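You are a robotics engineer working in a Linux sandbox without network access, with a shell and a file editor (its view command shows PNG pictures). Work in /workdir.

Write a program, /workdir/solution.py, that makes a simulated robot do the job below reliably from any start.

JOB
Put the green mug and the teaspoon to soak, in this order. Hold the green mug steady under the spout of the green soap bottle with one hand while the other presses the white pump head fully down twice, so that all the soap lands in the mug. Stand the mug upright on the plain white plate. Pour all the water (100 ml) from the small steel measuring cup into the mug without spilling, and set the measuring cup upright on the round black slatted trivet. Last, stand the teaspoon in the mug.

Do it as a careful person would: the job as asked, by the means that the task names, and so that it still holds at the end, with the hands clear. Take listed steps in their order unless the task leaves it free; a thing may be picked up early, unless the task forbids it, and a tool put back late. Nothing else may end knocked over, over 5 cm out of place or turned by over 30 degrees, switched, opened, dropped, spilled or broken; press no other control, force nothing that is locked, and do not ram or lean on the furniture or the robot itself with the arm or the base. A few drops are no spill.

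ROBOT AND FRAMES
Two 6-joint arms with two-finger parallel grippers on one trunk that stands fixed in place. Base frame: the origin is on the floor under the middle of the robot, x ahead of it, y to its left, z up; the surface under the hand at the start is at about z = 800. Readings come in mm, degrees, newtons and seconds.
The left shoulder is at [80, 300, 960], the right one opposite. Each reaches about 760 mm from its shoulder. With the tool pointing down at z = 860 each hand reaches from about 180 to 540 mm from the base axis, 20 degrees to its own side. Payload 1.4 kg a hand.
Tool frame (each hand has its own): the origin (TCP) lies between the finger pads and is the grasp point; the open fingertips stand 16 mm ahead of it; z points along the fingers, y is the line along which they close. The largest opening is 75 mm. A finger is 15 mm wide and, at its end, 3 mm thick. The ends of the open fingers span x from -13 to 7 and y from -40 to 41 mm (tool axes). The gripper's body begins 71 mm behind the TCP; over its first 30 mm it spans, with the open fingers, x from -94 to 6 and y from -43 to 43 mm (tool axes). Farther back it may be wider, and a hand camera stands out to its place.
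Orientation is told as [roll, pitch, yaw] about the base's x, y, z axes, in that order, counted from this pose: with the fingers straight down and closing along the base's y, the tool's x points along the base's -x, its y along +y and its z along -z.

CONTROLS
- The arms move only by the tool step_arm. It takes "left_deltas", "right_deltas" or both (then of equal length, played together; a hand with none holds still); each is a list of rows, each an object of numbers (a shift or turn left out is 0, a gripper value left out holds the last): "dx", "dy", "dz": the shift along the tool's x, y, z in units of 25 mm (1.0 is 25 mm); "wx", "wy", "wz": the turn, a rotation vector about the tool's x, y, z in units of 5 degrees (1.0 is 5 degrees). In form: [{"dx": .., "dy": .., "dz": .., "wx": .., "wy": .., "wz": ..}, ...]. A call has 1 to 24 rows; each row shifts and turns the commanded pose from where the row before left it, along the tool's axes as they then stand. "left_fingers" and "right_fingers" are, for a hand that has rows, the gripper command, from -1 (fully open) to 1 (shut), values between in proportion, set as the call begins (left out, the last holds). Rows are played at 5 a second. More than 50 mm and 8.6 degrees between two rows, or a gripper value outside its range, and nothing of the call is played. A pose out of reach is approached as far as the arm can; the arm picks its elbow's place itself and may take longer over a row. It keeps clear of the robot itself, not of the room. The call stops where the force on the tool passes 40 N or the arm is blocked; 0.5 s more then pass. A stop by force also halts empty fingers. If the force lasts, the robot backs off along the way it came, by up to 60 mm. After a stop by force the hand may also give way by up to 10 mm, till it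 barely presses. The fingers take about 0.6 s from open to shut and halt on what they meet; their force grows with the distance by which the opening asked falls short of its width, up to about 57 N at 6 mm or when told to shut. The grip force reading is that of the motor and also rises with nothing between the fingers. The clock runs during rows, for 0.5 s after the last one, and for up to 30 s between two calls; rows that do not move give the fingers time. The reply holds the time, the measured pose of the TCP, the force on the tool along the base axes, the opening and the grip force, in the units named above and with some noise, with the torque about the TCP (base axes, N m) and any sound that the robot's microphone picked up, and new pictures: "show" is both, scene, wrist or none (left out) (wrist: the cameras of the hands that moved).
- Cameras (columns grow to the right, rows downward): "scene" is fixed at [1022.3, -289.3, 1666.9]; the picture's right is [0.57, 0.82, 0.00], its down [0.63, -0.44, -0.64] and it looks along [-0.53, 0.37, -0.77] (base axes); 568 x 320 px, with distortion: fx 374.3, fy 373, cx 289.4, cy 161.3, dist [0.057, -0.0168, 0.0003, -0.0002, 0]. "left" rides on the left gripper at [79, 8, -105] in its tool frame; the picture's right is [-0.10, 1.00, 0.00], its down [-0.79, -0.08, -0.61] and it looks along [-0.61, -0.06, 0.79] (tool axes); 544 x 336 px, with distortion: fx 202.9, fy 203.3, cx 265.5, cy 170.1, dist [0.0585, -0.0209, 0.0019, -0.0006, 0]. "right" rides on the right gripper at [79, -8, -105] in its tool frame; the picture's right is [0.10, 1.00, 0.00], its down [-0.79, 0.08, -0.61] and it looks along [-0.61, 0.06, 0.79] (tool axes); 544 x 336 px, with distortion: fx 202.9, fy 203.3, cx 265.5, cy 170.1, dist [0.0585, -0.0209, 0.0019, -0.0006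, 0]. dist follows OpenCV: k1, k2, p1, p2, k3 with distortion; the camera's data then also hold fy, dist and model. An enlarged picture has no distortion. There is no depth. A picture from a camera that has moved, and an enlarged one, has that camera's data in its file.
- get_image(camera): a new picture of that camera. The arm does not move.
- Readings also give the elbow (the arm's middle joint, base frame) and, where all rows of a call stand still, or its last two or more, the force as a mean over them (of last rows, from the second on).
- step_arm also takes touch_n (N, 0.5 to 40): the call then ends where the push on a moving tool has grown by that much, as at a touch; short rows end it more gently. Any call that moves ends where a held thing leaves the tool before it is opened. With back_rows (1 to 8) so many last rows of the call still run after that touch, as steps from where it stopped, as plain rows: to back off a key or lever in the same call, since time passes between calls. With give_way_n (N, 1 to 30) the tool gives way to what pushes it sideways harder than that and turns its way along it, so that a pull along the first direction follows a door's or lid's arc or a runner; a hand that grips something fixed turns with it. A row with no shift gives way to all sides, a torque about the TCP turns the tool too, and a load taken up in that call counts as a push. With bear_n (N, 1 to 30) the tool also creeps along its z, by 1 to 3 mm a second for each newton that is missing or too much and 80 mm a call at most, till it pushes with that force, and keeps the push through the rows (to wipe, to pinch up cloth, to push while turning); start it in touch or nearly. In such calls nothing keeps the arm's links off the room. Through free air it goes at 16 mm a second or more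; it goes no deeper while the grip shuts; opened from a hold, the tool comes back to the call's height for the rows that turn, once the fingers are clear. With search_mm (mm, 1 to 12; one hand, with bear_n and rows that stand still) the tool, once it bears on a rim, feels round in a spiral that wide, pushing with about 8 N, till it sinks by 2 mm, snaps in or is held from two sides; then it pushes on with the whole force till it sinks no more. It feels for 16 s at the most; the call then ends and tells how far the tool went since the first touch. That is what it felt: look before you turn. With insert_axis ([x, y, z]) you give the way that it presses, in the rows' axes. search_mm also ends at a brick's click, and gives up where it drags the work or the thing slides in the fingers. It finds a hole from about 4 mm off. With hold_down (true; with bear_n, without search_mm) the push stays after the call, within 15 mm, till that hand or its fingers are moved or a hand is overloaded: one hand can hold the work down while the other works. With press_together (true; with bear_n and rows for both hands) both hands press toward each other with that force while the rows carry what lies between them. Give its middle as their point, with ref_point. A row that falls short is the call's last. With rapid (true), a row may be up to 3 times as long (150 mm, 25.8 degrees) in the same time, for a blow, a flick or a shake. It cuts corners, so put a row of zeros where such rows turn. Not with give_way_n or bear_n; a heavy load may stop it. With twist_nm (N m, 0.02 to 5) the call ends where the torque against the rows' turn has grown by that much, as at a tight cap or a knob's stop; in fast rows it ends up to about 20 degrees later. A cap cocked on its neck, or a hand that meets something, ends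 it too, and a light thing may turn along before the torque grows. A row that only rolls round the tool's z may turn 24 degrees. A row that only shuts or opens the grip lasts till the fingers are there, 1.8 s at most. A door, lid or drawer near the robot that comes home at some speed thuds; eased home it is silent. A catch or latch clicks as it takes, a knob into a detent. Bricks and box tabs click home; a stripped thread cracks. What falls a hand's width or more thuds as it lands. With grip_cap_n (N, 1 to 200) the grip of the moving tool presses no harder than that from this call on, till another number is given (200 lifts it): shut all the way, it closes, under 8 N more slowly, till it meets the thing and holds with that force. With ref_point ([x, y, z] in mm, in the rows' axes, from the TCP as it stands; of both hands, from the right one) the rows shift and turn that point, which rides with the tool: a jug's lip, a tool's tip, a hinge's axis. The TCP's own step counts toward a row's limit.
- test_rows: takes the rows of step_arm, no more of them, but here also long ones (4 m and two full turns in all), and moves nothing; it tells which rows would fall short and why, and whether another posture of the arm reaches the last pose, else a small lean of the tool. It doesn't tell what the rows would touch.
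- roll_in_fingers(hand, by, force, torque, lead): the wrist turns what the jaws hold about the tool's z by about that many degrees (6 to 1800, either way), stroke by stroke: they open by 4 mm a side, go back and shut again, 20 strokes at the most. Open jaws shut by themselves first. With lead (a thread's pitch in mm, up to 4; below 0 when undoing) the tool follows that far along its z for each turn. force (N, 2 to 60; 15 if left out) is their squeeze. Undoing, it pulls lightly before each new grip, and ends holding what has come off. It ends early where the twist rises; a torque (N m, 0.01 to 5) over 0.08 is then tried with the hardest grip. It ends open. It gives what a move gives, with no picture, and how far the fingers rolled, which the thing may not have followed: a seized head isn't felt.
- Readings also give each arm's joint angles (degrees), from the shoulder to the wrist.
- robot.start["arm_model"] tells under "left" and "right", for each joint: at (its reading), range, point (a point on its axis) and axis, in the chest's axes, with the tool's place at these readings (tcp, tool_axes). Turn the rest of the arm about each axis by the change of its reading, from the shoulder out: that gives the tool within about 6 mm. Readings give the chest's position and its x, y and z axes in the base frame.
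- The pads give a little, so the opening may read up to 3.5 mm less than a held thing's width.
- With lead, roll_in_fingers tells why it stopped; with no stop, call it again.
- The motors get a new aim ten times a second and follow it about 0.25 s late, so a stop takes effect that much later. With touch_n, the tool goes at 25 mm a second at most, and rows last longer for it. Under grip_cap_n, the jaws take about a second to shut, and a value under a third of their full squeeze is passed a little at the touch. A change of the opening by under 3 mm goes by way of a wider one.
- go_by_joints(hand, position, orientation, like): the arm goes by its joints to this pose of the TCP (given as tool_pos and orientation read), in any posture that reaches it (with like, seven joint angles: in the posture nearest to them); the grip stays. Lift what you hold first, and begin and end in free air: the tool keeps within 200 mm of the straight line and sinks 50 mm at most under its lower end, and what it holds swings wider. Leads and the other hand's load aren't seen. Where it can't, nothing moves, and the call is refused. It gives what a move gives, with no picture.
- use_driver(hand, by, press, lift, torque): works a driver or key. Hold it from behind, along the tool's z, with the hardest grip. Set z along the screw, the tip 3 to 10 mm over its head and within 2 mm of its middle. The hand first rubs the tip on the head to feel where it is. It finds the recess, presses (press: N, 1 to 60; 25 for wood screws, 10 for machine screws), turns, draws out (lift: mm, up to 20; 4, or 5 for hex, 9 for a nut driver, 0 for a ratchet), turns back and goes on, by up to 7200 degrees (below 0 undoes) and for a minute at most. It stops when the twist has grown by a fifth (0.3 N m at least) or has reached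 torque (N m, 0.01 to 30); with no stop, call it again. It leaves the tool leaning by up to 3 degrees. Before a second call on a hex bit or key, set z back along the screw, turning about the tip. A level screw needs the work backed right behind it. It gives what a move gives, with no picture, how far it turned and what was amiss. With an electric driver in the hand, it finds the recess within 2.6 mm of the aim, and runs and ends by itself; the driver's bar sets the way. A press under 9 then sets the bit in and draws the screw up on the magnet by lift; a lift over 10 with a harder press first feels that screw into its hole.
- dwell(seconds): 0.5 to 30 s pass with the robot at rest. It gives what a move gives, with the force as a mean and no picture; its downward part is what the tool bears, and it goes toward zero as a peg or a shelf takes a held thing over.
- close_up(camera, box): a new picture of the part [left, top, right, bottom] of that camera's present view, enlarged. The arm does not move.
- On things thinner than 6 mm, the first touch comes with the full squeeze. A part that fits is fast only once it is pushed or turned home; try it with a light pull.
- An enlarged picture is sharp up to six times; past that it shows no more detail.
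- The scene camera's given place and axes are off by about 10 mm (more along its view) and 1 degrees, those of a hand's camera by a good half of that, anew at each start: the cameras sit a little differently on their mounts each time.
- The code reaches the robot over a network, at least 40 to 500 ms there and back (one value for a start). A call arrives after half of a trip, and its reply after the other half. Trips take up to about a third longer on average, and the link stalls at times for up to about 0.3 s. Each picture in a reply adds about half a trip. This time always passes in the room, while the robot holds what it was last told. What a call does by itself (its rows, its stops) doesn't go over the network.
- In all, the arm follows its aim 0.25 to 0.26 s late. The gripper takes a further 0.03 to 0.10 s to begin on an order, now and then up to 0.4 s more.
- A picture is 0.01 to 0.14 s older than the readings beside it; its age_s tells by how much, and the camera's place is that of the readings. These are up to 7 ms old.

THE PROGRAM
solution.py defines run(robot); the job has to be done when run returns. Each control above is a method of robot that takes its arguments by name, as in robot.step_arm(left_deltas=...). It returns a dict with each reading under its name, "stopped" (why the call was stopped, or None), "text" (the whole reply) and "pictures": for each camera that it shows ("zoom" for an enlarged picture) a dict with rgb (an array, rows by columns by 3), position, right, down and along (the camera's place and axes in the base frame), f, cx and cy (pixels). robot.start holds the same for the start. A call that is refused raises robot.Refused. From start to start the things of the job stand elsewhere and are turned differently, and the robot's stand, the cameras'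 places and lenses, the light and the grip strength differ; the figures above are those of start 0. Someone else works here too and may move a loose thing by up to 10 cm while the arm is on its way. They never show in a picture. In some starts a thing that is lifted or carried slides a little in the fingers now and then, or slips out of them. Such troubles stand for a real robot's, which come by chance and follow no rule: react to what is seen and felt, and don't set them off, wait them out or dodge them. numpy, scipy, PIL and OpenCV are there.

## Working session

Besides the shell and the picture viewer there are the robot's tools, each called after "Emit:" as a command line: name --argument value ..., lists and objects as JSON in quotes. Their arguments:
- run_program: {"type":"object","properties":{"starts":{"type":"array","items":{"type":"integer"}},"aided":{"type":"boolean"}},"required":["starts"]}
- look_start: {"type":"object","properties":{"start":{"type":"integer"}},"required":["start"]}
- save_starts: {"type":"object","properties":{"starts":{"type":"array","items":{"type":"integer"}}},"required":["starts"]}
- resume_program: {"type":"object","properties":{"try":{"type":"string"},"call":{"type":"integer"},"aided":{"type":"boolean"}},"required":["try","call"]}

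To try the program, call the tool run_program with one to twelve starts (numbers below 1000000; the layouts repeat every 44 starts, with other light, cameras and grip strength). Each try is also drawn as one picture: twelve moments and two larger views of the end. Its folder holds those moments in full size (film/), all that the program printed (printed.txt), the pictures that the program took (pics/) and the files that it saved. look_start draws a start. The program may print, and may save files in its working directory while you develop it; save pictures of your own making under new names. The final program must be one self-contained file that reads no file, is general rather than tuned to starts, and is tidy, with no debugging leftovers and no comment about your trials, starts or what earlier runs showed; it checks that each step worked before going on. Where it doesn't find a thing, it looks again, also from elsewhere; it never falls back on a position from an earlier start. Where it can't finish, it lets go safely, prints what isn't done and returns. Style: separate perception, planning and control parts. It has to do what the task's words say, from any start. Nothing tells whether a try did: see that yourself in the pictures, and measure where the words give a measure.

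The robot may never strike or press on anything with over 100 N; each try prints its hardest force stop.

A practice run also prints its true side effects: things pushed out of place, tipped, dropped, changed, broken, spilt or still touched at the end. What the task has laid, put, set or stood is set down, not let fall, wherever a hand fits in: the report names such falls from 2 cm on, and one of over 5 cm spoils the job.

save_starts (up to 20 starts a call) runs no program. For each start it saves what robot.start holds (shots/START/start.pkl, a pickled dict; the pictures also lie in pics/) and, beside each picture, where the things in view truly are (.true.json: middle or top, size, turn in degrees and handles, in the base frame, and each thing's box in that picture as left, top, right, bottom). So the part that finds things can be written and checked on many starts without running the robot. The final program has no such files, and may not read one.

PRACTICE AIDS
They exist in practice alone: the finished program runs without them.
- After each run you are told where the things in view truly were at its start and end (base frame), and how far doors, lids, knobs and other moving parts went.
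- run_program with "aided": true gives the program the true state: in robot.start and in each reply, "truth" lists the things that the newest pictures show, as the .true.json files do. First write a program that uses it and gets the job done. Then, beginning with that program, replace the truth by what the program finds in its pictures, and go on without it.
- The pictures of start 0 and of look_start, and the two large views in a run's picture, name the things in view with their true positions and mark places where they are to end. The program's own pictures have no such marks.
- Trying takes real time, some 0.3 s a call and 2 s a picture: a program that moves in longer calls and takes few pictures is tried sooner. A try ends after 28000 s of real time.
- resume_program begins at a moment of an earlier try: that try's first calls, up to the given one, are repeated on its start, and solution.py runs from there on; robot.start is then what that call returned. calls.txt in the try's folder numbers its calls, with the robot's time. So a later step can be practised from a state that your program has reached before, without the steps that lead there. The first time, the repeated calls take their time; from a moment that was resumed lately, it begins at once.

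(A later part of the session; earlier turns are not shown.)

```bash
cd /workdir; cat src/c_planning.py
```

```text
from b_perception import *  # dev-only

# ======================================================================================
# PLANNING: free space, routes, grasps and the order of moves
# ======================================================================================

LEVER = np.array([10.0, 10.0, 7.5, 4.2, 3.2, 2.5])
HOVER = 50.0
NARROW = 20.0
PUMP_FORCE = 16.0
CLEAR_HEIGHT = 1090.0


def posture(side, x, y, z, heading, tilt):
    """Joint angles for a pose of the left tool, or for its mirror image."""
    return backward(pointing([x, y * SIGN[side], z], heading * SIGN[side], tilt), side)


PARK = {side: posture(side, 230, 430, 1130, 35, 45) for side in SIDES}
SURVEY = {side: [posture(side, *pose) for pose in ((270, 370, 1090, 20, 24), (270, 280, 1090, -10, 24), (250, 160, 1090, -40, 24))]
          for side in SIDES}


def travel(first, last):
    """About how far the arm's parts move between two postures."""
    return length((last - first) * LEVER)


def raised(poses, height):
    return shift(np.multiply.outer(height, UP)) @ poses


def descents(poses):
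    """For each pose, the way straight down to it."""
    return raised(poses[:, None], np.linspace(HOVER, 0.0, 3))


def combinations(*choices):
    return [grid.ravel() for grid in np.meshgrid(*[np.asarray(c, float) for c in choices], indexing="ij")]


def shortfall(values, plenty):
    return (1.0 - np.clip(values / plenty, 0.0, 1.0)) ** 2


def sphere_gap(these, those):
    return (cdist(these[:, :3], those[:, :3]) - those[:, 3]).min(1) - these[:, 3]


class Space:
    """Where one arm can go among the things and the other arm, as the belief has them."""

    FAR, OWN_MARGIN = 60.0, 15.0

    def __init__(self, belief, table, side, without=(), hollow=(), other_arm=True, floor=TABLE_Z):
        self.side, self.table, self.floor = side, table, floor
        self.base, self.offset = belief.base(side), belief.model_joints(side) - belief.joints[side]
        self.drums, self.clouds = [("mast", MAST, False)], []
        for name in belief.anchor:
            if name not in without and belief.holder.get(name) != side:
                pose, solid = belief.pose(name), SOLIDS[name]
                x, y, z = pose[:3, 3]
                self.drums += [(name, (x, y, radius, z + bottom, z + top), name in hollow) for radius, bottom, top in solid.drums]
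                self.clouds += [(name, move_beads(pose, solid.beads))] if len(solid.beads) else []
        if other_arm:
            other = other_side(side)
            self.clouds += [("arm", move_beads(belief.base(other), part))
                            for part in arm_parts(belief.model_joints(other), other, belief.opening[other])]

    def joints(self, tools):
        """What the joints should read for the tool truly to be at these poses."""
        return backward(inverse(self.base) @ tools, self.side) - self.offset

    def tool(self, joints):
        return self.base @ forward(joints + self.offset, self.side)

    def arm(self, joints, opening):
        return [move_beads(self.base, part) for part in arm_parts(joints + self.offset, self.side, opening)]

    def gaps(self, spheres, ignore=()):
        """How far each sphere is from the nearest thing, leaving the table aside."""
        flat = spheres.reshape(-1, 4)
        x, y, z, radii = np.ascontiguousarray(flat.T, np.float32)
        gap = np.minimum(self.table.clutter_distance(flat), length(np.maximum(np.abs(flat[:, :3] - BEAM_MIDDLE) - BEAM_HALF, 0.0)))
        for name, (cx, cy, radius, bottom, top), hollow in self.drums:
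            near = np.flatnonzero((np.abs(x - cx) < radius + self.FAR + radii) & (np.abs(y - cy) < radius + self.FAR + radii))
            if name not in ignore and len(near):
                out, over = np.hypot(x[near] - cx, y[near] - cy) - radius, np.maximum(bottom - z[near], z[near] - top)
                out = np.abs(out + 2.0) - 2.0 if hollow else out
                distance = np.hypot(np.maximum(out, 0.0), np.maximum(over, 0.0)) + np.minimum(np.maximum(out, over), 0.0)
                gap[near] = np.minimum(gap[near], distance)
        gap = gap - radii
        for name, cloud in self.clouds:
            low, high = (cloud[:, :3] - cloud[:, 3:]).min(0) - self.FAR, (cloud[:, :3] + cloud[:, 3:]).max(0) + self.FAR
            near = np.flatnonzero((y > low[1] - radii) & (y < high[1] + radii) & (z > low[2] - radii) & (z < high[2] + radii)
                                  & (x > low[0] - radii) & (x < high[0] + radii))
            if name not in ignore and len(near):
                gap[near] = np.minimum(gap[near], sphere_gap(flat[near], cloud))
        return np.minimum(gap, self.FAR).reshape(spheres.shape[:-1])

    def clearance(self, joints, opening, load=None, ignore=(), touching=False):
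        """The smallest gap of the arm and its load (beads in the tool's frame) in each posture.

        The load, or else the fingers, may meet the things in ignore; with touching, both may meet the table.
        """
        if len(joints) > 1500:
            return np.concatenate([self.clearance(part, opening, load, ignore, touching) for part in np.array_split(joints, 2)])
        parts = self.arm(joints, opening)
        gap = np.minimum(self.gaps(np.concatenate(parts[:2], 1), ignore if load is None else ()).min(1),
                         self.gaps(np.concatenate(parts[2:], 1)).min(1))
        hand = np.concatenate(parts[2 * touching:5], 1)
        if load is not None:
            carried = move_beads(self.tool(joints), load)
            gap = np.minimum(gap, self.gaps(carried, ignore).min(1))
            hand = hand if touching else np.concatenate([hand, carried], 1)
        gap = np.minimum(gap, (hand[..., 2] - hand[..., 3]).min(1) - self.floor)
        own = np.concatenate([parts[-1], np.tile(np.r_[arm_root(self.side) - 35.0 * UP, 65.0], (len(joints), 1, 1))], 1)
        hand = np.concatenate([hand[:, ::2], parts[4]], 1)[:, :, None]
        own_gap = (length(hand[..., :3] - own[:, None, :, :3]) - hand[..., 3] - own[:, None, :, 3]).min((1, 2))
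        return np.minimum(gap, own_gap - self.OWN_MARGIN)

    def strain(self, paths, opening, load=None, ignore=()):
        """A cost for each path of tool poses that grows near joint limits and obstacles."""
        joints = self.joints(paths)
        room = np.minimum(joint_room(joints), np.nan_to_num(0.6 * (joints[..., 2] - 20.0))).min(-1)
        able = (room > 1.0) & (np.abs(np.diff(joints, axis=-2)).max((-1, -2), initial=0.0) < 70.0)
        costs = np.full(len(paths), np.inf)
        if able.any():
            gap = self.clearance(joints[able].reshape(-1, 6), opening, load, ignore, True).reshape(able.sum(), -1).min(1)
            costs[able] = np.where(gap > 3.0, 3.0 * shortfall(room[able], 22.0) + 4.0 * shortfall(gap, 30.0), np.inf)
        return costs


def load_beads(name, hold):
    """A held thing's beads in the tool's frame; hold is the tool's pose in the thing's frame."""
    return move_beads(inverse(hold), SOLIDS[name].filled())


class Router:
    """Finds a way between two postures, as legs that are straight in the joints.

    A vessel that is held upright is kept level between the ends. The margin to obstacles tapers toward ends that lie closer to them.
    """

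    MARGINS, TAPER, STEP = (26.0, 14.0, 7.0), 0.16, 20.0

    def __init__(self, space, opening, name=None, hold=None):
        self.space, self.opening = space, opening
        self.load = None if name is None else load_beads(name, hold)
        self.up = hold[2, :3] if name in ("mug", "cup") else None
        self.rng = np.random.default_rng(1)

    def _level(self, joints):
        if self.up is None:
            return joints
        tools = self.space.tool(joints)
        up = tools[:, :3, :3] @ self.up
        axis = np.cross(up, UP)
        sine = length(axis)[:, None] + 1e-9
        angles = np.degrees(np.arctan2(sine, up[:, 2:])) * ramp(travel(joints[:, None], self.ends).min(1), 0.0, 120.0)[:, None]
        tools[:, :3, :3] = twist(np.c_[0 * axis, axis / sine * angles])[:, :3, :3] @ tools[:, :3, :3]
        return self.space.joints(tools)

    def _legs(self, firsts, lasts):
        firsts, lasts = np.broadcast_arrays(np.atleast_2d(firsts), np.atleast_2d(lasts))
        counts = 2 + np.int32(travel(firsts, lasts) / self.STEP)
        cuts = np.cumsum(counts)
        joints = self._level(np.vstack([np.linspace(a, b, n) for a, b, n in zip(firsts, lasts, counts)]))
        joints[cuts - counts], joints[cuts - 1] = firsts, lasts
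        return np.split(joints, cuts[:-1])

    def _free(self, joints):
        free = joint_room(joints) > min(joint_room(self.ends).min(), 1.0) - 0.5
        if free.any():
            needed = np.minimum((self.end_gaps - 1.5 + self.TAPER * travel(joints[free, None], self.ends)).min(1), self.margin)
            free[free] = self.space.clearance(joints[free], self.opening, self.load) >= needed
        return free

    def _passable(self, firsts, lasts):
        legs = self._legs(firsts, lasts)
        passable = np.array([travel(leg[1:], leg[:-1]).max() < 3.5 * self.STEP for leg in legs])
        for part in (slice(2, None, 4), slice(None)):
            checked = [leg[part] if len(leg) > 4 else leg for leg, ok in zip(legs, passable) if ok]
            if checked:
                cuts = np.cumsum([0] + [len(leg) for leg in checked[:-1]])
                passable[passable] = np.logical_and.reduceat(self._free(np.vstack(checked)), cuts)
        return passable

    def _samples(self, count, width):
        share = np.clip(self.rng.uniform(-0.4, 1.4, (count, 1)), 0.0, 1.0)
        scatter = width * self.rng.uniform(0.1, 1.0, (count, 1)) * self.rng.standard_normal((count, 6)) / np.sqrt(LEVER * 10.0)
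        tools = self.space.tool(self.ends[0] + share * (self.ends[1] - self.ends[0]) + scatter)
        tools = raised(tools, self.rng.uniform(0.0, 1.0, count) ** 2 * 220.0)
        joints = self.space.joints(tools[(tools[:, 0, 3] > 140.0) & (tools[:, 2, 3] < 1300.0)])
        joints = self._level(joints[joint_room(joints) > -20.0])
        return joints[self._free(joints)][:100]

    def _waypoints(self):
        """Grow a tree from each end till some posture can be reached from both."""
        trees = [[[end]] for end in self.ends]
        for width in (150.0, 220.0, 120.0, 300.0, 200.0, 400.0, 250.0, 300.0):
            nodes, grown = self._samples(500, width), []
            if not len(nodes):
                continue
            for tree in trees:
                tips = np.array([branch[-1] for branch in tree])
                parents = (travel(nodes[:, None], tips) + [60.0 * len(branch) for branch in tree]).argmin(1)
                grown.append({i: tree[parents[i]] + [nodes[i]] for i in np.flatnonzero(self._passable(tips[parents], nodes))})
                tree += grown[-1].values()
            ways = [np.array(grown[0][i] + grown[1][i][-2::-1]) for i in grown[0] if i in grown[1]]
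            if ways:
                return min(ways, key=lambda way: travel(way[1:], way[:-1]).sum())
        return None

    def route(self, start, goal):
        """The legs of a way from start to goal, or None."""
        self.ends = np.array([start, goal])
        if self.up is not None and self.space.tool(start)[2, :3] @ self.up < 0.7:
            self.up = None
        self.end_gaps = self.space.clearance(self.ends, self.opening, self.load)
        for self.margin in self.MARGINS:
            way = self.ends if self._passable(start, goal)[0] else self._waypoints()
            if way is not None:
                break
        else:
            return None
        legs = []
        while len(way) > 1:
            skip = 1 + np.flatnonzero(np.r_[True, self._passable(way[0], way[2:]) if len(way) > 2 else []]).max()
            legs, way = legs + self._legs(way[0], way[skip]), way[skip:]
        return legs


def way_up(space, joints, opening, height):
    """Legs that lift an empty hand out from among the things, stepping aside first where that helps."""
    start, facing = space.tool(joints), turn("z", joints[0])
    tilts, heights = np.arange(0.0, 60.0, 1.5), np.linspace(start[2, 3], max(height, start[2, 3] + 10.0), 16)
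    attitudes = facing @ turn("y", -tilts) @ inverse(facing) @ shift(-start[:3, 3]) @ start
    best = (-np.inf, None)
    for aside in [np.zeros(3)] + [way * direction(azimuth) for way in (20.0, 40.0, 70.0) for azimuth in np.arange(0.0, 360.0, 30.0)]:
        first = space.joints(between(start, shift(aside) @ start, 6))
        places = start[:3, 3] + aside + np.outer(heights - start[2, 3], UP)
        options = space.joints(shift(places)[:, None] @ attitudes)
        able = (joint_room(options) > min(joint_room(joints), 2.0) - 0.5) & (options[..., 2] > min(joints[2], 28.0) - 0.5)
        rise = options[np.arange(len(heights)), np.maximum.accumulate(able.argmax(1))]
        path = np.vstack([first, rise])
        if able.any(1).all() and (joint_room(path) > -1.5).all():
            gaps = space.clearance(path, opening)
            gone = np.r_[0.0, np.cumsum(length(np.diff(space.tool(path)[:, :3, 3], axis=0)))]
            merit = np.minimum(gaps - np.minimum(gaps[0] + 0.6 * gone, 30.0), 0.0).min() - 0.05 * length(aside)
            best = max(best, (merit, [first, rise] if aside.any() else [rise]), key=lambda pair: pair[0])
    return best[1]


def viewpoints(space, belief, target, earlier=()):
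    """Postures from which a hand's camera has a near and open view of a point, the best first."""
    side, rng = space.side, np.random.default_rng(len(earlier))
    heading, tilt, distance, u, v = rng.uniform([-80, 0, 200, -0.6, -0.6], [80, 55, 480, 0.6, -0.2], (1500, 5)).T
    attitudes = pointing(np.zeros(3), azimuth_of(target - arm_root(side)) + heading, tilt)
    rays = np.c_[u, v, np.ones_like(u)]
    seen = carry(belief.mount[side], rays * (distance / length(rays))[:, None])
    tools = shift(target - (attitudes[:, :3, :3] @ seen[..., None])[..., 0]) @ attitudes
    eyes = (tools @ belief.mount[side])[:, :3, 3]
    costs = space.strain(tools[:, None], NARROW) + distance / 100.0
    able = np.flatnonzero(np.isfinite(costs))
    if not len(able):
        return []
    joints, costs, eyes = space.joints(tools[able]), costs[able], eyes[able]
    toward = (eyes - target) / distance[able, None]
    line = target + toward[:, None] * np.arange(70.0, 200.0, 20.0)[:, None]
    costs += 3.0 * shortfall(space.gaps(np.concatenate([line, 0 * line[..., :1]], -1)).min(1), 25.0)
    costs += 3.0 * shortfall(toward[:, 2], 0.8) + travel(joints, belief.joints[side]) / 1000.0
    for eye in earlier:
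        costs += 4.0 * shortfall(length(toward - (eye - target) / length(eye - target)), 0.8)
    costs[space.clearance(joints, NARROW) < 30.0] = np.inf
    return [(costs[i], joints[i]) for i in np.argsort(costs)[:4] if np.isfinite(costs[i])]


@dataclass(eq=False)
class Grasp:
    """A way to hold a thing. Poses are the tool's in the thing's frame: as meant, and as it has come to be."""
    meant: np.ndarray
< truncated lines 283-327 >
... 180, 0, 0.4), (76, 42, 180, 15, 0.2), (74, 42, 180, 28, 0), (72, 42, 180, 40, 0), (72, 42, 180, 50, 0),
             (88, 42, 180, 50, 0.3), (88, 43, 180, 56, 0.4), (88, 49, 180, 59, 1.0),
             (66, 42, 0, 0, 0.4), (66, 42, 0, 15, 0.4), (66, 42, 0, 28, 0.4), (68, 43, 0, 40, 0.6))]


def spoon_grasps():
    """The fingertips go down to the table. Jaws may slope the more, the higher the handle lies where they take it."""
    grasps = []
    for along, steepest, cost in ((72.0, 9.0, 0.0), (86.0, 6.0, 0.3), (48.0, 24.0, 0.3)):
        slope, skew = combinations(np.linspace(-steepest, steepest, 5), (0, 10, -10, 20, -20))
        wobbles = raised(shift([along, 0, 0]), 0.18 * np.abs(slope)) @ turn("z", skew) @ turn("x", slope) @ shift([-along, 0, 0])
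        for heading, tilt in zip(*combinations((0, 180), (0, 15, 30, 43))):
            hold = pointing([along, 0, 0], heading, tilt) @ shift([-6.0 * min(tilt / 15.0, 1.0), 0, -16])
            grasps.append(Grasp(hold, 26, (0.6, 10), cost, wobbles, 1.5 * (slope / steepest) ** 2 + (skew / 18.0) ** 2))
    return grasps


def spoon_holds(grasp, width):
    """Poses of the spoon in the tool's frame: flat as it lay or, between narrow jaws, rolled onto either edge."""
    if width > 3.3:
        return inverse(grasp.meant)[None]
    along = carry(grasp.meant, [0.0, 0.0, 16.0])[0]
    heights = np.interp([along - 6.0, along, along + 6.0], SPOON_HANDLE[:, 0], SPOON_HANDLE[:, 2])
    gripped = shift([along, 0.0, heights[1]]) @ turn("y", np.degrees(np.arctan2(heights[0] - heights[2], 12.0)))
    rolled = shift([along, 0.0, max(heights[1] - 2.0, 5.0)]) @ turn("y", 7.0) @ turn("x", [90.0, -90.0]) @ inverse(gripped)
    return inverse(grasp.meant) @ rolled


GRASPS = {"mug": mug_grasps(), "cup": cup_grasps(), "spoon": spoon_grasps()}


@dataclass
class Station:
    """The ways in which a held thing can do one step: for each, a few of its poses and a cost."""
    name: str
    paths: np.ndarray
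    costs: np.ndarray
    meets: tuple = ()
    lets_go: bool = True

    def holds(self, grasp):
        """The holds on the way and at its end. The spoon is laid on the table as it was taken, however it has turned since."""
        if self.lets_go and self.name != "spoon":
            return grasp.touchdown(SOLIDS[self.name].drums[0][0])
        return 2 * [grasp.meant if self.lets_go and not self.meets else grasp.hold]

    def rate(self, space, grasp):
        opening, (first, last) = grasp.opening if self.lets_go else grasp.widths[1], self.holds(grasp)
        tools = np.concatenate([self.paths[:, :-1] @ first, self.paths[:, -1:] @ last], 1)
        return self.costs + space.strain(tools, opening, load_beads(self.name, last), self.meets)

    def only(self, way):
        return Station(self.name, self.paths[[way]], np.zeros(1), self.meets, self.lets_go)


def seat_station(belief, name, support):
    """Stand a thing on a support, near its middle and with its handle away from the spoon."""
    centre = belief.pose(support)[:3, 3]
    limit = {"plate": 22.0, "trivet": 40.0}[support]
    homeward = [azimuth_of(arm_root(side) - centre) for side in SIDES]
    places = np.vstack([np.zeros(3)] + [share * limit * direction(way) for way in homeward for share in (0.5, 1.0)])
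    place, yaw = combinations(range(len(places)), np.arange(0.0, 360.0, 15.0))
    offsets = places[place.astype(int)]
    seats = standing(*(centre + offsets)[:, :2].T, yaw, TABLE_Z + PROFILES[support][1][0])
    costs = 0.8 * (length(offsets) / limit) ** 2
    if "spoon" in belief.anchor:
        handle_ends = carry(seats, SOLIDS[name].beads[:, :3].max(0))
        costs += 8.0 * shortfall(length((handle_ends - carry(belief.pose("spoon"), [70.0, 0.0, 0.0]))[:, :2]), 150.0)
    return Station(name, descents(seats), costs, (support,))


def spare_station(space, name):
    """Lay a thing down on bare table, to take it up in another way."""
    spots = space.table.spots()
    room = np.minimum(space.table.room(spots), space.gaps(np.c_[spots, np.full((len(spots), 2), [TABLE_Z + 15.0, 0.0])]) + 15.0)
    distances = np.array([length(spots - arm_root(side)[:2]) for side in SIDES])
    able = (room > 68.0) & (np.abs(shoulder_distance(spots) - 450.0) < 190.0)
    spots = spots[able][peaks(spots[able], -distances.max(0)[able], 55.0, 9 if name == "mug" else 14)]
    spot, yaw = combinations(range(len(spots)), np.arange(0.0, 360.0, 30.0 if name == "mug" else 15.0))
    seats = standing(*spots[spot.astype(int)].T, yaw)
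    if name == "spoon":
        seats = seats @ shift([-50.0, 0, 0])
        seats = seats[space.table.room(carry(seats, np.array([SPOON_TIP, SPOON_HANDLE[-1]]))).min(1) > 35.0]
    return Station(name, descents(seats), np.zeros(len(seats)))


def pouring(mug, angles, heading, lip, swing):
    """Poses of the cup as it tips, with its lip close over the middle of the mug."""
    tip, past_middle = np.radians(np.clip(angles, 0.1, 90.0)), 3.0
    height = MUG_HEIGHT + 9.0 + np.minimum(CUP_HEIGHT * np.cos(tip), (MUG_RADIUS + past_middle) / np.tan(tip))
    heading = heading + swing * np.asarray(angles) / 100.0
    return (shift(mug[:3, 3] + past_middle * direction(heading) + np.multiply.outer(height, UP)) @ turn("z", heading)
            @ turn("y", angles) @ turn("z", -lip) @ shift(-CUP_RADIUS * direction(lip) - CUP_HEIGHT * UP))


class PourStation(Station):
    LAST_ANGLE, LIFT = 104.0, 15.0
    WAYS = np.array(combinations(np.arange(0.0, 360.0, 15.0), (70, 90, 110, 130, 155, 180, 205, 230, 250, 270, 290), (0, 35, -35))).T

    def __init__(self, belief):
        angles = np.linspace(0.0, self.LAST_ANGLE, 5)
        paths = pouring(belief.pose("mug"), angles, *self.WAYS.T[..., None])
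        paths = np.concatenate([raised(paths[:, :1], self.LIFT), paths], 1)
        super().__init__("cup", paths, 0.4 * np.abs(self.WAYS[:, 2]) / 35.0, ("mug",), False)


def spoon_station(belief):
    """Lower the spoon into the mug, bowl first, leaning a little or not at all."""
    lean, toward, spin, drop = combinations((0, 11, 22), np.arange(0.0, 360.0, 45.0), np.arange(0.0, 360.0, 20.0), (3, 13))
    lean, toward, spin, drop = (values[(lean > 0) | (toward == 0)] for values in (lean, toward, spin, drop))
    tips = belief.pose("mug")[:3, 3] + np.outer(MUG_FLOOR + drop, UP) - 0.62 * lean[:, None] * direction(toward)
    attitudes = turn("z", toward) @ turn("y", lean - 90.0) @ turn("x", spin) @ shift(-SPOON_TIP)
    above = belief.pose("mug")[:3, 3] + (MUG_HEIGHT + 22.0) * UP
    mouth = belief.pose("mug")[:3, 3] + (MUG_HEIGHT - 35.0) * UP
    paths = np.stack([shift(above) @ attitudes, shift(mouth) @ attitudes, shift(tips) @ attitudes], 1)
    return Station("spoon", paths, 0.5 * (lean / 22.0) ** 2 + 0.08 * drop, ("mug", "plate"))


def soap_paths(belief):
    """Poses of the mug before the spout and under it, and their costs."""
    bottle = belief.pose("bottle")
    aside, height, yaw = combinations((0, 8, -8, 15, -15), (24, 13), np.arange(0.0, 360.0, 12.0))
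    holds = bottle @ standing(87.0, aside, yaw, height)
    return np.stack([shift(15.0 * bottle[:3, 0] + 5.0 * UP) @ holds, holds], 1), (aside / 11.0) ** 2 + 0.8 * (height < 20)


def press_paths(belief):
    """Tool poses with the fingertips over the pump head, on it, and at the end of its stroke."""
    top = carry(belief.pose("bottle"), PUMP_TOP)
    ways = combinations(np.arange(0.0, 360.0, 6.0), (20, 35, 48, 58, 66, 74, 82, 90), (0, 6), (0, 20, -20))
    heading, tilt, short, roll = ways
    steep = (short == 0) & (roll == 0) & (heading % 12 == 0)
    heading, tilt, short, roll = (values[(tilt > 80) | (tilt > 70) & (short == 0) | steep] for values in ways)
    touch = pointing(top - short[:, None] * direction(heading), heading, tilt) @ turn("z", roll) @ shift(-FINGERTIP)
    costs = ((tilt - 50.0) / 35.0) ** 2 + 0.3 * short + 0.04 * np.abs(roll)
    return np.stack([raised(touch, 25.0), touch, raised(touch, -PUMP_STROKE)], 1), costs


def pressing_aim(joints, side, share=1.0):
    """The command under which the soft joints press the fingertips down."""
    return joints + joint_sag(joints, side, FINGERTIP, share * PUMP_FORCE)


def coarse(parts):
    """Fewer beads for the parts of an arm, in one list."""
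    return np.vstack([part[..., ::3 if part.shape[-2] > 12 else 1, :].reshape(-1, 4) for part in parts])


@dataclass
class Press:
    """One of the press_paths, with the beads that the arm sweeps through, and those of its command."""
    way: int
    cost: float
    body: np.ndarray
    command: np.ndarray

    def cost_beside(self, body, command):
        """The cost beside the other arm. The robot keeps the commands of its arms apart too."""
        gaps = np.array([sphere_gap(body, self.body).min() - 8.0, sphere_gap(command, self.command).min() + 2.0])
        return self.cost + (3.0 * shortfall(gaps, 40.0) + 0.5 * np.maximum(-gaps, 0.0)).sum() if gaps.min() > -5.0 else np.inf


def holder_beads(space, joints, grasp):
    """An arm with the mug in its hand as it truly stands, and the arm as it is commanded."""
    mug = move_beads(space.tool(joints), load_beads("mug", grasp.hold))
    return coarse(space.arm(joints, grasp.widths[1]) + [mug[:24], mug[24:36], mug[36:-2]]), coarse(arm_parts(joints, space.side, grasp.widths[1]))


class SoapStation(Station):
    """Hold the mug under the nozzle in such a way that the other hand can press the pump."""

    def __init__(self, planner):
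        bottle = planner.belief.pose("bottle")
        super().__init__("mug", *soap_paths(planner.belief), (), False)
        self.stream = move_beads(bottle, beads([NOZZLE, NOZZLE - 60.0 * UP], 7, 4))
        self.presses = {side: self._presses(planner, side) for side in SIDES}

    @staticmethod
    def _presses(planner, side):
        space = planner.space(side, without=("bottle", "mug"), other_arm=False)
        paths, costs = press_paths(planner.belief)
        costs = costs + space.strain(paths, 2.0) + 2.0 * np.nan_to_num(np.abs(space.joints(paths[:, -1])[:, 4])) / 90.0
        able, presses = np.flatnonzero(np.isfinite(costs)), []
        marks = carry(paths[able, 1], np.array([-WRIST_TO_TCP, CAMERA_STALK[-1, :3]])).reshape(-1, 6)
        for way in able[peaks(marks, -costs[able], 18.0, 70)]:
            joints = space.joints(paths[way])
            aims = pressing_aim(joints[-1], side, np.linspace(0.0, 1.0, 6))
            if joint_room(aims).min() > 1.0:
                presses.append(Press(way, costs[way], coarse(space.arm(joints[::2], 2.0)), coarse(arm_parts(aims, side, 2.0))))
        return presses

    def rate(self, space, grasp):
        costs, presses = super().rate(space, grasp), self.presses[other_side(space.side)]
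        totals = np.full(len(costs), np.inf)
        for way in np.argsort(costs)[:40 * bool(presses)]:
            if costs[way] + presses[0].cost >= totals.min() + 0.3:
                break
            joints = space.joints(self.paths[way, -1] @ grasp.hold)
            if sphere_gap(np.vstack(space.arm(joints, grasp.widths[1])), self.stream).min() > 12.0:
                holder = holder_beads(space, joints, grasp)
                for press in presses:
                    if costs[way] + press.cost < min(totals[way], totals.min() + 1.5):
                        totals[way] = min(totals[way], costs[way] + press.cost_beside(*holder))
        return totals


class Planner:
    """Chooses hands, grasps and places so that all the steps left for a thing can be done."""

    REGRASP = 3.0

    def __init__(self, belief, table):
        self.belief, self.table = belief, table
        self.letdowns = Counter()

    def space(self, side, **options):
        return Space(self.belief, self.table, side, **options)

    def _spaces(self, name):
        return {side: self.space(side, without=(name,), hollow=("mug",), other_arm=False) for side in SIDES}

    def _costs_ahead(self, name, stations, holds, spare=None):
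        """What all steps cost from each hold on: if the next move is the first step, and if it is to lay the thing down."""
        spaces, picking = self._spaces(name), np.array([grasp.cost + self.letdowns[side, grasp] for side, grasp in holds])
        if spare is not None:
            placing = np.array([spare.rate(spaces[side], grasp) for side, grasp in holds]).reshape(len(holds), -1)
        ahead, lying = np.zeros(len(holds)), None
        for station in stations[::-1]:
            doing = ahead + [station.rate(spaces[side], grasp).min() if np.isfinite(cost) else np.inf
                             for (side, grasp), cost in zip(holds, ahead)]
            ahead = doing
            for _ in range(0 if spare is None else 2):
                lying = self.REGRASP + (placing + (picking + ahead)[:, None]).min(0)
                ahead = np.minimum(doing, (placing + lying).min(1, initial=np.inf))
        return ahead, doing, None if spare is None else placing + lying

    def picks(self, name, stations):
        """Ways to take a thing up, the best first, as (side, grasp, tool pose)."""
        spaces, pose, options = self._spaces(name), self.belief.pose(name), []
        holds = [(side, grasp) for side in SIDES for grasp in GRASPS[name]]
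        supports = () if on_table(pose) else tuple(PROFILES)
        for side, grasp in holds:
            tools = grasp.approaches(pose)
            costs = grasp.cost + grasp.wobble_costs + spaces[side].strain(descents(tools), grasp.opening, ignore=supports)
            options.append((costs.min() + self.letdowns[side, grasp], tools[costs.argmin()]))
        taking = np.array([cost for cost, _ in options])
        able, totals = np.flatnonzero(np.isfinite(taking)), np.full(len(holds), np.inf)
        totals[able] = taking[able] + self._costs_ahead(name, stations, [holds[i] for i in able])[0]
        if len(able) and totals.min() > taking.min() + self.REGRASP + 1.5 * len(stations):
            totals = taking + self._costs_ahead(name, stations, holds, spare_station(spaces["left"], name))[0]
        self.totals = np.sort(totals)  # dev-only
        return [(*holds[i], options[i][1]) for i in np.argsort(totals) if np.isfinite(totals[i])]

    def works(self, station, side, grasp):
        return np.isfinite(station.rate(self._spaces(station.name)[side], grasp)).any()

    def next_station(self, name, stations, side, grasp):
        """Where a held thing goes next, and what each way of that station costs."""
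        space = self._spaces(name)[side]
        direct = self._costs_ahead(name, stations, [(side, grasp)])[0][0]
        self.totals = [direct]  # dev-only
        if direct > self.REGRASP + 1.5 * len(stations):
            spare = spare_station(space, name)
            holds = [(side, replace(grasp, cost=np.inf))] + [(hand, other) for hand in SIDES for other in GRASPS[name]]
            _, doing, laying = self._costs_ahead(name, stations, holds, spare)
            if laying[0].min(initial=np.inf) < doing[0] - 0.5:
                return spare, laying[0]
        return stations[0], stations[0].rate(space, grasp)
```

```bash
cd /workdir; diff <(sed -n '/def _pressing/,/def softness/p' runs/041_start127/solution.py) <(sed -n '/def _pressing/,/def softness/p' src/d_control.py); for r in 203 205 206 211; do grep -n -i "blocked" runs/048_start$r/calls.txt | cut -c1-260; done; grep -c blocked runs/04[4-7]*/calls.txt | tr '\n' ' '
```

```text
1,2c1,2
<     def _pressing(self, bottom):
<         return np.linspace(self.aim, pressing_aim(bottom, self.side) + self.bias + self.lead, 9)
---
>     def _pressing(self, bottom, share=1.0):
>         return np.linspace(self.aim, pressing_aim(bottom, self.side, share) + self.bias + self.lead, 10)
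8,9c8,10
<         """Press down toward these joint angles with the pump's force and let up again, in one call."""
<         down = self._pressing(bottom)
---
>         """Press down toward these joint angles and let up again in one call, with as much force to spare as there is room for."""
>         firmer = (self._pressing(bottom, share) for share in (1.3, 1.2, 1.1))
>         down = next((down for down in firmer if self.can_play(down[1:])), self._pressing(bottom))
runs/044_start122/calls.txt:0 runs/044_start3/calls.txt:0 runs/044_start46/calls.txt:0 runs/044_start48/calls.txt:0 runs/044_start49/calls.txt:0 runs/044_start71/calls.txt:0 runs/044_start79/calls.txt:0 runs/044_start86/calls.txt:0 runs/045_start122/calls.txt:0 runs/045_start3/calls.txt:0 runs/045_start46/calls.txt:0 runs/045_start79/calls.txt:0 runs/046_start122/calls.txt:0 runs/046_start3/calls.txt:0 runs/047_start122/calls.txt:0 runs/047_start3/calls.txt:0 
```

```bash
cd /workdir; sed -n '/^class Sight/,$p' src/b_perception.py
```

```text
class Sight:
    """Takes pictures, finds the things in them and keeps the belief up to date."""

    ORDER = ("bottle", "trivet", "plate", "mug", "roll", "jug", "cup", "spoon")
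    FIT = {"mug": 0.45, "cup": 0.42, "spoon": 0.38, "bottle": 0.42, "plate": 0.25, "trivet": 0.55, "roll": 0.33, "jug": 0.33}
    FIRST_FIT = {"mug": 0.5, "cup": 0.55, "spoon": 0.6, "bottle": 0.45, "plate": 0.45, "trivet": 0.7, "roll": 0.55, "jug": 0.62}
    SLID_FIT = {"mug": 0.52, "cup": 0.55, "spoon": 0.62}
    WORK_RADIUS, PICKING_REACH, TOO_NEAR = 530.0, 740.0, 115.0
    DETAIL = {"mug": 0.45, "cup": 0.45, "spoon": 0.62, "bottle": 0.42}
    YAWS = np.arange(0.0, 360.0, 4.0)
    GRAZING = np.tan(np.radians(24.0))

    def __init__(self, robot, belief):
        self.robot, self.belief = robot, belief
        self.table, self.rng = Table(), np.random.default_rng(0)
        self.turn_votes, self.decoys = {}, {name: [] for name in SOLIDS}

    def rest(self, seconds):
        self.belief.read(self.robot.dwell(seconds=seconds))

    def hand_view(self, side):
        self.rest(0.5)
        return View(side, [self.robot.get_image(camera=side)["pictures"][side]])

    def _zoom(self, centre, part):
        """An enlarged part of the scene camera's picture."""
        size = np.array(self.robot.start["pictures"]["scene"]["rgb"].shape[1::-1])
        corner = np.clip(np.asarray(centre) - part / 2.0, 0.0, 1.0 - part)
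        box = [int(round(n)) for n in np.r_[corner * size, (corner + part) * size]]
        return self.robot.close_up(camera="scene", box=box)["pictures"]["zoom"]

    def overview(self):
        return View("scene", [self._zoom((u, v), 0.4) for u in (0.2, 0.5, 0.8) for v in (0.2, 0.5, 0.8)])

    def scene_view(self, point, reach):
        """The scene camera's view of what lies within some reach of a point."""
        picture, inside = self.robot.start["pictures"]["scene"], carry(inverse(self.belief.camera("scene")), point)
        size, scale = np.array(picture["rgb"].shape[1::-1]), picture["f"] / inside[2]
        centre = (inside[:2] * scale + (picture["cx"], picture["cy"])) / size
        return View("scene", [self._zoom(centre, float(np.clip(2.0 * reach * scale / size[1], 0.2, 0.5)))])

    def _match(self, view, outline, function):
        pose, jacobian = self.belief.linearise(function)
        spread = jacobian @ self.belief.spread @ jacobian.T + 1e-6 * np.eye(6)
        return match(view, outline, pose, spread, self.rng), jacobian

    def _hide(self, view, without=()):
        eye = inverse(self.belief.camera(view.camera))
        view.hide([move_beads(eye, part) for part in self.belief.parts(without)])
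        return eye

    def _hide_others(self, view, name):
        return self._hide(view, (name, "plate", "trivet"))

    def _outline(self, name):
        held = name in self.belief.holder
        return Outline.of(name, turned=name not in self.turn_votes, on_table=not held and on_table(self.belief.pose(name)), held=held)

    def _match_thing(self, view, name):
        self._hide_others(view, name)
        return self._match(view, self._outline(name), lambda x: inverse(self.belief.camera(view.camera, x)) @ self.belief.pose(name, x))

    def see_fingers(self, view):
        """Learn how a hand's camera sits on its mount from the fingers in its picture."""
        belief, side = self.belief, view.camera
        view.hide([])
        found, jacobian = self._match(view, Outline.of_fingers(belief.opening[side]),
                                      lambda x: inverse(belief.camera(side, x)) @ belief.tool(side, x))
        if found.fit > 0.6:
            belief.absorb(jacobian, found)
        return found.fit > 0.6

    def see(self, view, name, shifted=None, fits=FIT):
        """Look for a thing where it is believed to be: True, False, or None if the view can't tell.

        With shifted, it may lie off by about that much.
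        """
        if shifted is not None:
            spread = self.belief.spread.copy()
            self.belief.shake(name, shifted)
            verdict = self.see(view, name, fits=fits)
            self.belief.spread = self.belief.spread if verdict else spread
            return verdict
        belief = self.belief
        expected = self._hide_others(view, name) @ belief.pose(name)
        detail = view.f / max(expected[2, 3], 1.0) / self.DETAIL.get(name, 0.35)
        if view.judge(self._outline(name), expected[None], 1.5)[1][0] < 0.25 or detail < 0.7:
            return None
        found, jacobian = self._match_thing(view, name)
        self.last = found  # dev-only
        if found.share < (0.3 if name in belief.holder else 0.4):
            return None
        if found.fit < fits[name] or found.surprise > 25.0:
            gone = found.fit < 0.6 * self.FIT[name] or found.surprise > 25.0
            return False if gone and detail > 1.0 and found.share > 0.6 and expected[2, 3] > self.TOO_NEAR else None
        belief.absorb(jacobian, found)
        if name in self.turn_votes:
            self._vote_on_turn(view, name)
        return True

    def _vote_on_turn(self, view, name):
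        """Add up over views where a thing's handle or spout points, till one way stands out."""
        belief = self.belief
        poses = inverse(belief.camera(view.camera)) @ belief.pose(name) @ turn("z", self.YAWS)
        blur = np.clip(1.5 * view.f / poses[0, 2, 3], 1.5, 3.0)
        votes = self.turn_votes[name] = self.turn_votes[name] + evidence(*view.judge(Outline.of(name, body=False), poses, blur))
        best = self.YAWS[votes.argmax()]
        if votes.max() > max(votes[np.abs(wrap(self.YAWS - best)) > 25.0].max(), 0.0) + 0.3:
            del self.turn_votes[name]
            belief.define(name, lambda x: belief.local(name, x) @ turn("z", best), [0, 0, 0, 0, 0, 4.0])
            self.see(view, name)

    def track(self, view, name, steady=False):
        """Like see, but follow a thing that has slid in the fingers or been moved on the table, unless it is steady."""
        belief = self.belief
        if steady:
            return self.see(view, name) or None
        if name in belief.holder:
            return (self.see(view, name, [1.5, 0.5, 1.5, 1.0, 2.0, 1.0])
                    or self.see(view, name, [7.0, 1.5, 7.0, 3.0, 10.0, 3.0], self.SLID_FIT))
        place, turns = belief.pose(name)[:3, 3], bool(MARKS[name][1])
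        verdict = self.see(view, name, [0.6, 0.6, 0.0, 0.0, 0.0, 0.6 * turns])
        if verdict or self._grazing(view, place):
            return verdict or None
        if self.see(view, name, [6.0, 6.0, 1.0, 0.5, 0.5, 6.0 * turns], self.FIRST_FIT | self.SLID_FIT):
            return True
        spots = self.table.spots(place, 135.0)
        return None if verdict is None else self.find(view, name, spots[~self._grazing(view, spots)])

    def _grazing(self, view, places):
        """Whether a view meets the table at too flat an angle at these places."""
        eye = self.belief.camera(view.camera)[:3, 3]
        return eye[2] - TABLE_Z < self.GRAZING * length(places[..., :2] - eye[:2])

    def track_all(self, view, names=ORDER, steady=()):
        return {name: self.track(view, name, name in steady) for name in self.ORDER if name in names and name in self.belief.anchor}

    def choose_hold(self, views, name, poses, doubt):
        """Take the one among these poses in the tool's frame that a held thing shows."""
        belief, merits = self.belief, []
        for pose in poses:
            belief.hold(name, belief.holder[name], pose, doubt)
            found = [self._match_thing(view, name)[0] for view in views]
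            merits.append(sum(evidence(one.fit, one.share) - 0.006 * one.surprise for one in found))
        self.results = merits  # dev-only
        belief.hold(name, belief.holder[name], poses[int(np.argmax(merits))], doubt)
        for view in views:
            self.see(view, name)

    def spoon_stands(self, view):
        """Whether the spoon's handle shows over the rim of the mug."""
        mug = self._hide(view, ("mug", "plate")) @ self.belief.pose("mug")
        outline = Outline(marks([(0, 0, -22), (0, 0, 38)], 14, 2.6).astype(np.float32), None)
        around, skew, lean = (grid.ravel() for grid in np.mgrid[:360:3.0, -30:31:15.0, 14:39:6.0])
        poses = mug @ turn("z", around) @ shift([MUG_RADIUS - 6.0, 0.0, MUG_HEIGHT]) @ turn("z", skew) @ turn("y", lean)
        spread = np.diag(np.square([1.5, 1.5, 0.1, 3.0, 3.0, 0.1]))
        best = poses[peaks(poses[:, :3, 3], evidence(*view.judge(outline, poses, 1.5)), 5.0, 6)]
        found = max((match(view, outline, pose, spread, self.rng) for pose in best), key=lambda one: evidence(one.fit, one.share))
        self.last, self.best = found, best  # dev-only
        return found.fit > 0.55 and found.share > 0.7

    def _ground(self, points):
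        """How high over the table a thing would rest at these places."""
        heights = np.zeros(points.shape[:-1])
        for name in PROFILES.keys() & self.belief.anchor.keys():
            heights = np.maximum(heights, np.interp(length((points - self.belief.pose(name)[:3, 3])[..., :2]), *PROFILES[name], right=0.0))
        return heights

    def _resting(self, name, spots, yaws):
        poses = standing(spots[..., 0], spots[..., 1], yaws).reshape(-1, 4, 4)
        if name in CARRIED:
            near, far = (self._ground(carry(poses, [along, 0.0, 0.0])) for along in (0.0, 110.0 * (name == "spoon")))
            poses = poses @ shift(np.outer(near, UP)) @ turn("y", np.degrees(np.arctan2(near - far, 110.0)))
        return poses

    def _candidates(self, view, name, spots):
        """The best poses among these spots: first by the round body alone, then in every turn."""
        eye = self._hide_others(view, name)
        poses = eye @ self._resting(name, spots, 0.0)
        blur = np.clip(3.0 * view.f / np.median(length(poses[:, :3, 3])), 1.5, 5.0)
        fit, share = view.judge(Outline.of(name, turned=False), poses, blur)
        merit = np.where(share > 0.3, np.sqrt(share) * (fit + 0.5), -9.0)
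        spots = spots[peaks(spots, merit, *((6.0, 250) if name == "spoon" else (15.0, 20)))]
        poses = self._resting(name, spots[:, None], self.YAWS if MARKS[name][1] else np.zeros(1))
        merit = evidence(*view.judge(Outline.of(name), eye @ poses, blur))
        poses = poses[peaks(carry(poses, [60.0, 0, 0]), merit, 15.0, 6)]
        spread = np.diag(np.square([4.0, 4.0, 4.0, 1.0, 1.0, 3.0]))
        return [(pose, match(view, Outline.of(name), eye @ pose, spread, self.rng)) for pose in poses]

    def find(self, view, name, spots):
        """Search these spots for a thing; if it is there, the belief has it from now on."""
        belief = self.belief
        for other in set(belief.anchor) - set(belief.holder) - {name}:
            stacked = {name, other} & set(CARRIED) and {name, other} & set(PROFILES)
            if SOLIDS[other].drums and not stacked:
                room = SOLIDS[other].drums[0][0] + (SOLIDS[name].drums[0][0] if SOLIDS[name].drums else 15.0)
                spots = spots[length(spots - belief.pose(other)[:2, 3]) > room - 12.0]
        if not len(spots):
            return False
        pose, found = max(self._candidates(view, name, spots), key=lambda pair: evidence(pair[1].fit, pair[1].share))
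        self.last = self.first = found  # dev-only
        if found.fit < self.FIRST_FIT[name] or found.share < 0.4:
            return False
        rocking = 1.0 + 8.0 * (name == "spoon" and not on_table(pose))
        belief.place(name, pose @ twist(found.step * [1, 1, 0, 0, 0, 1]),
                     [25.0, 25.0, 0.3 * rocking, 0.3 * rocking, 0.3 * rocking, 8.0 if name == "spoon" else 0.1])
        if name in CORES:
            self.turn_votes[name] = np.zeros(len(self.YAWS))
        self.see(view, name)
        return True

    def likely_spots(self, name):
        """The things of the job stand round the bottle; where a look-alike was found, the thing is not."""
        if name == "roll":
            return self.table.GRID[self.table.IN_REACH]
        known = "bottle" in self.belief.anchor
        spots = self.table.spots(self.belief.pose("bottle")[:3, 3], self.WORK_RADIUS) if known else self.table.spots()
        for decoy in self.decoys[name]:
            spots = spots[length(spots - decoy[:2]) > 45.0]
        return spots[shoulder_distance(spots) < self.PICKING_REACH] if name in CARRIED else spots

    def find_missing(self, view, names):
        """Search a view for those of the things that are not known yet."""
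        for name in self.ORDER:
            if name in names and name not in self.belief.anchor:
                self.find(view, name, self.likely_spots(name))

    def map_table(self, view):
        things = [move_beads(self.belief.pose(name), SOLIDS[name].filled()) for name in CARRIED if name in self.belief.anchor]
        self.table.survey(view, self._hide(view), np.vstack(things + [np.zeros((0, 4))]))
```

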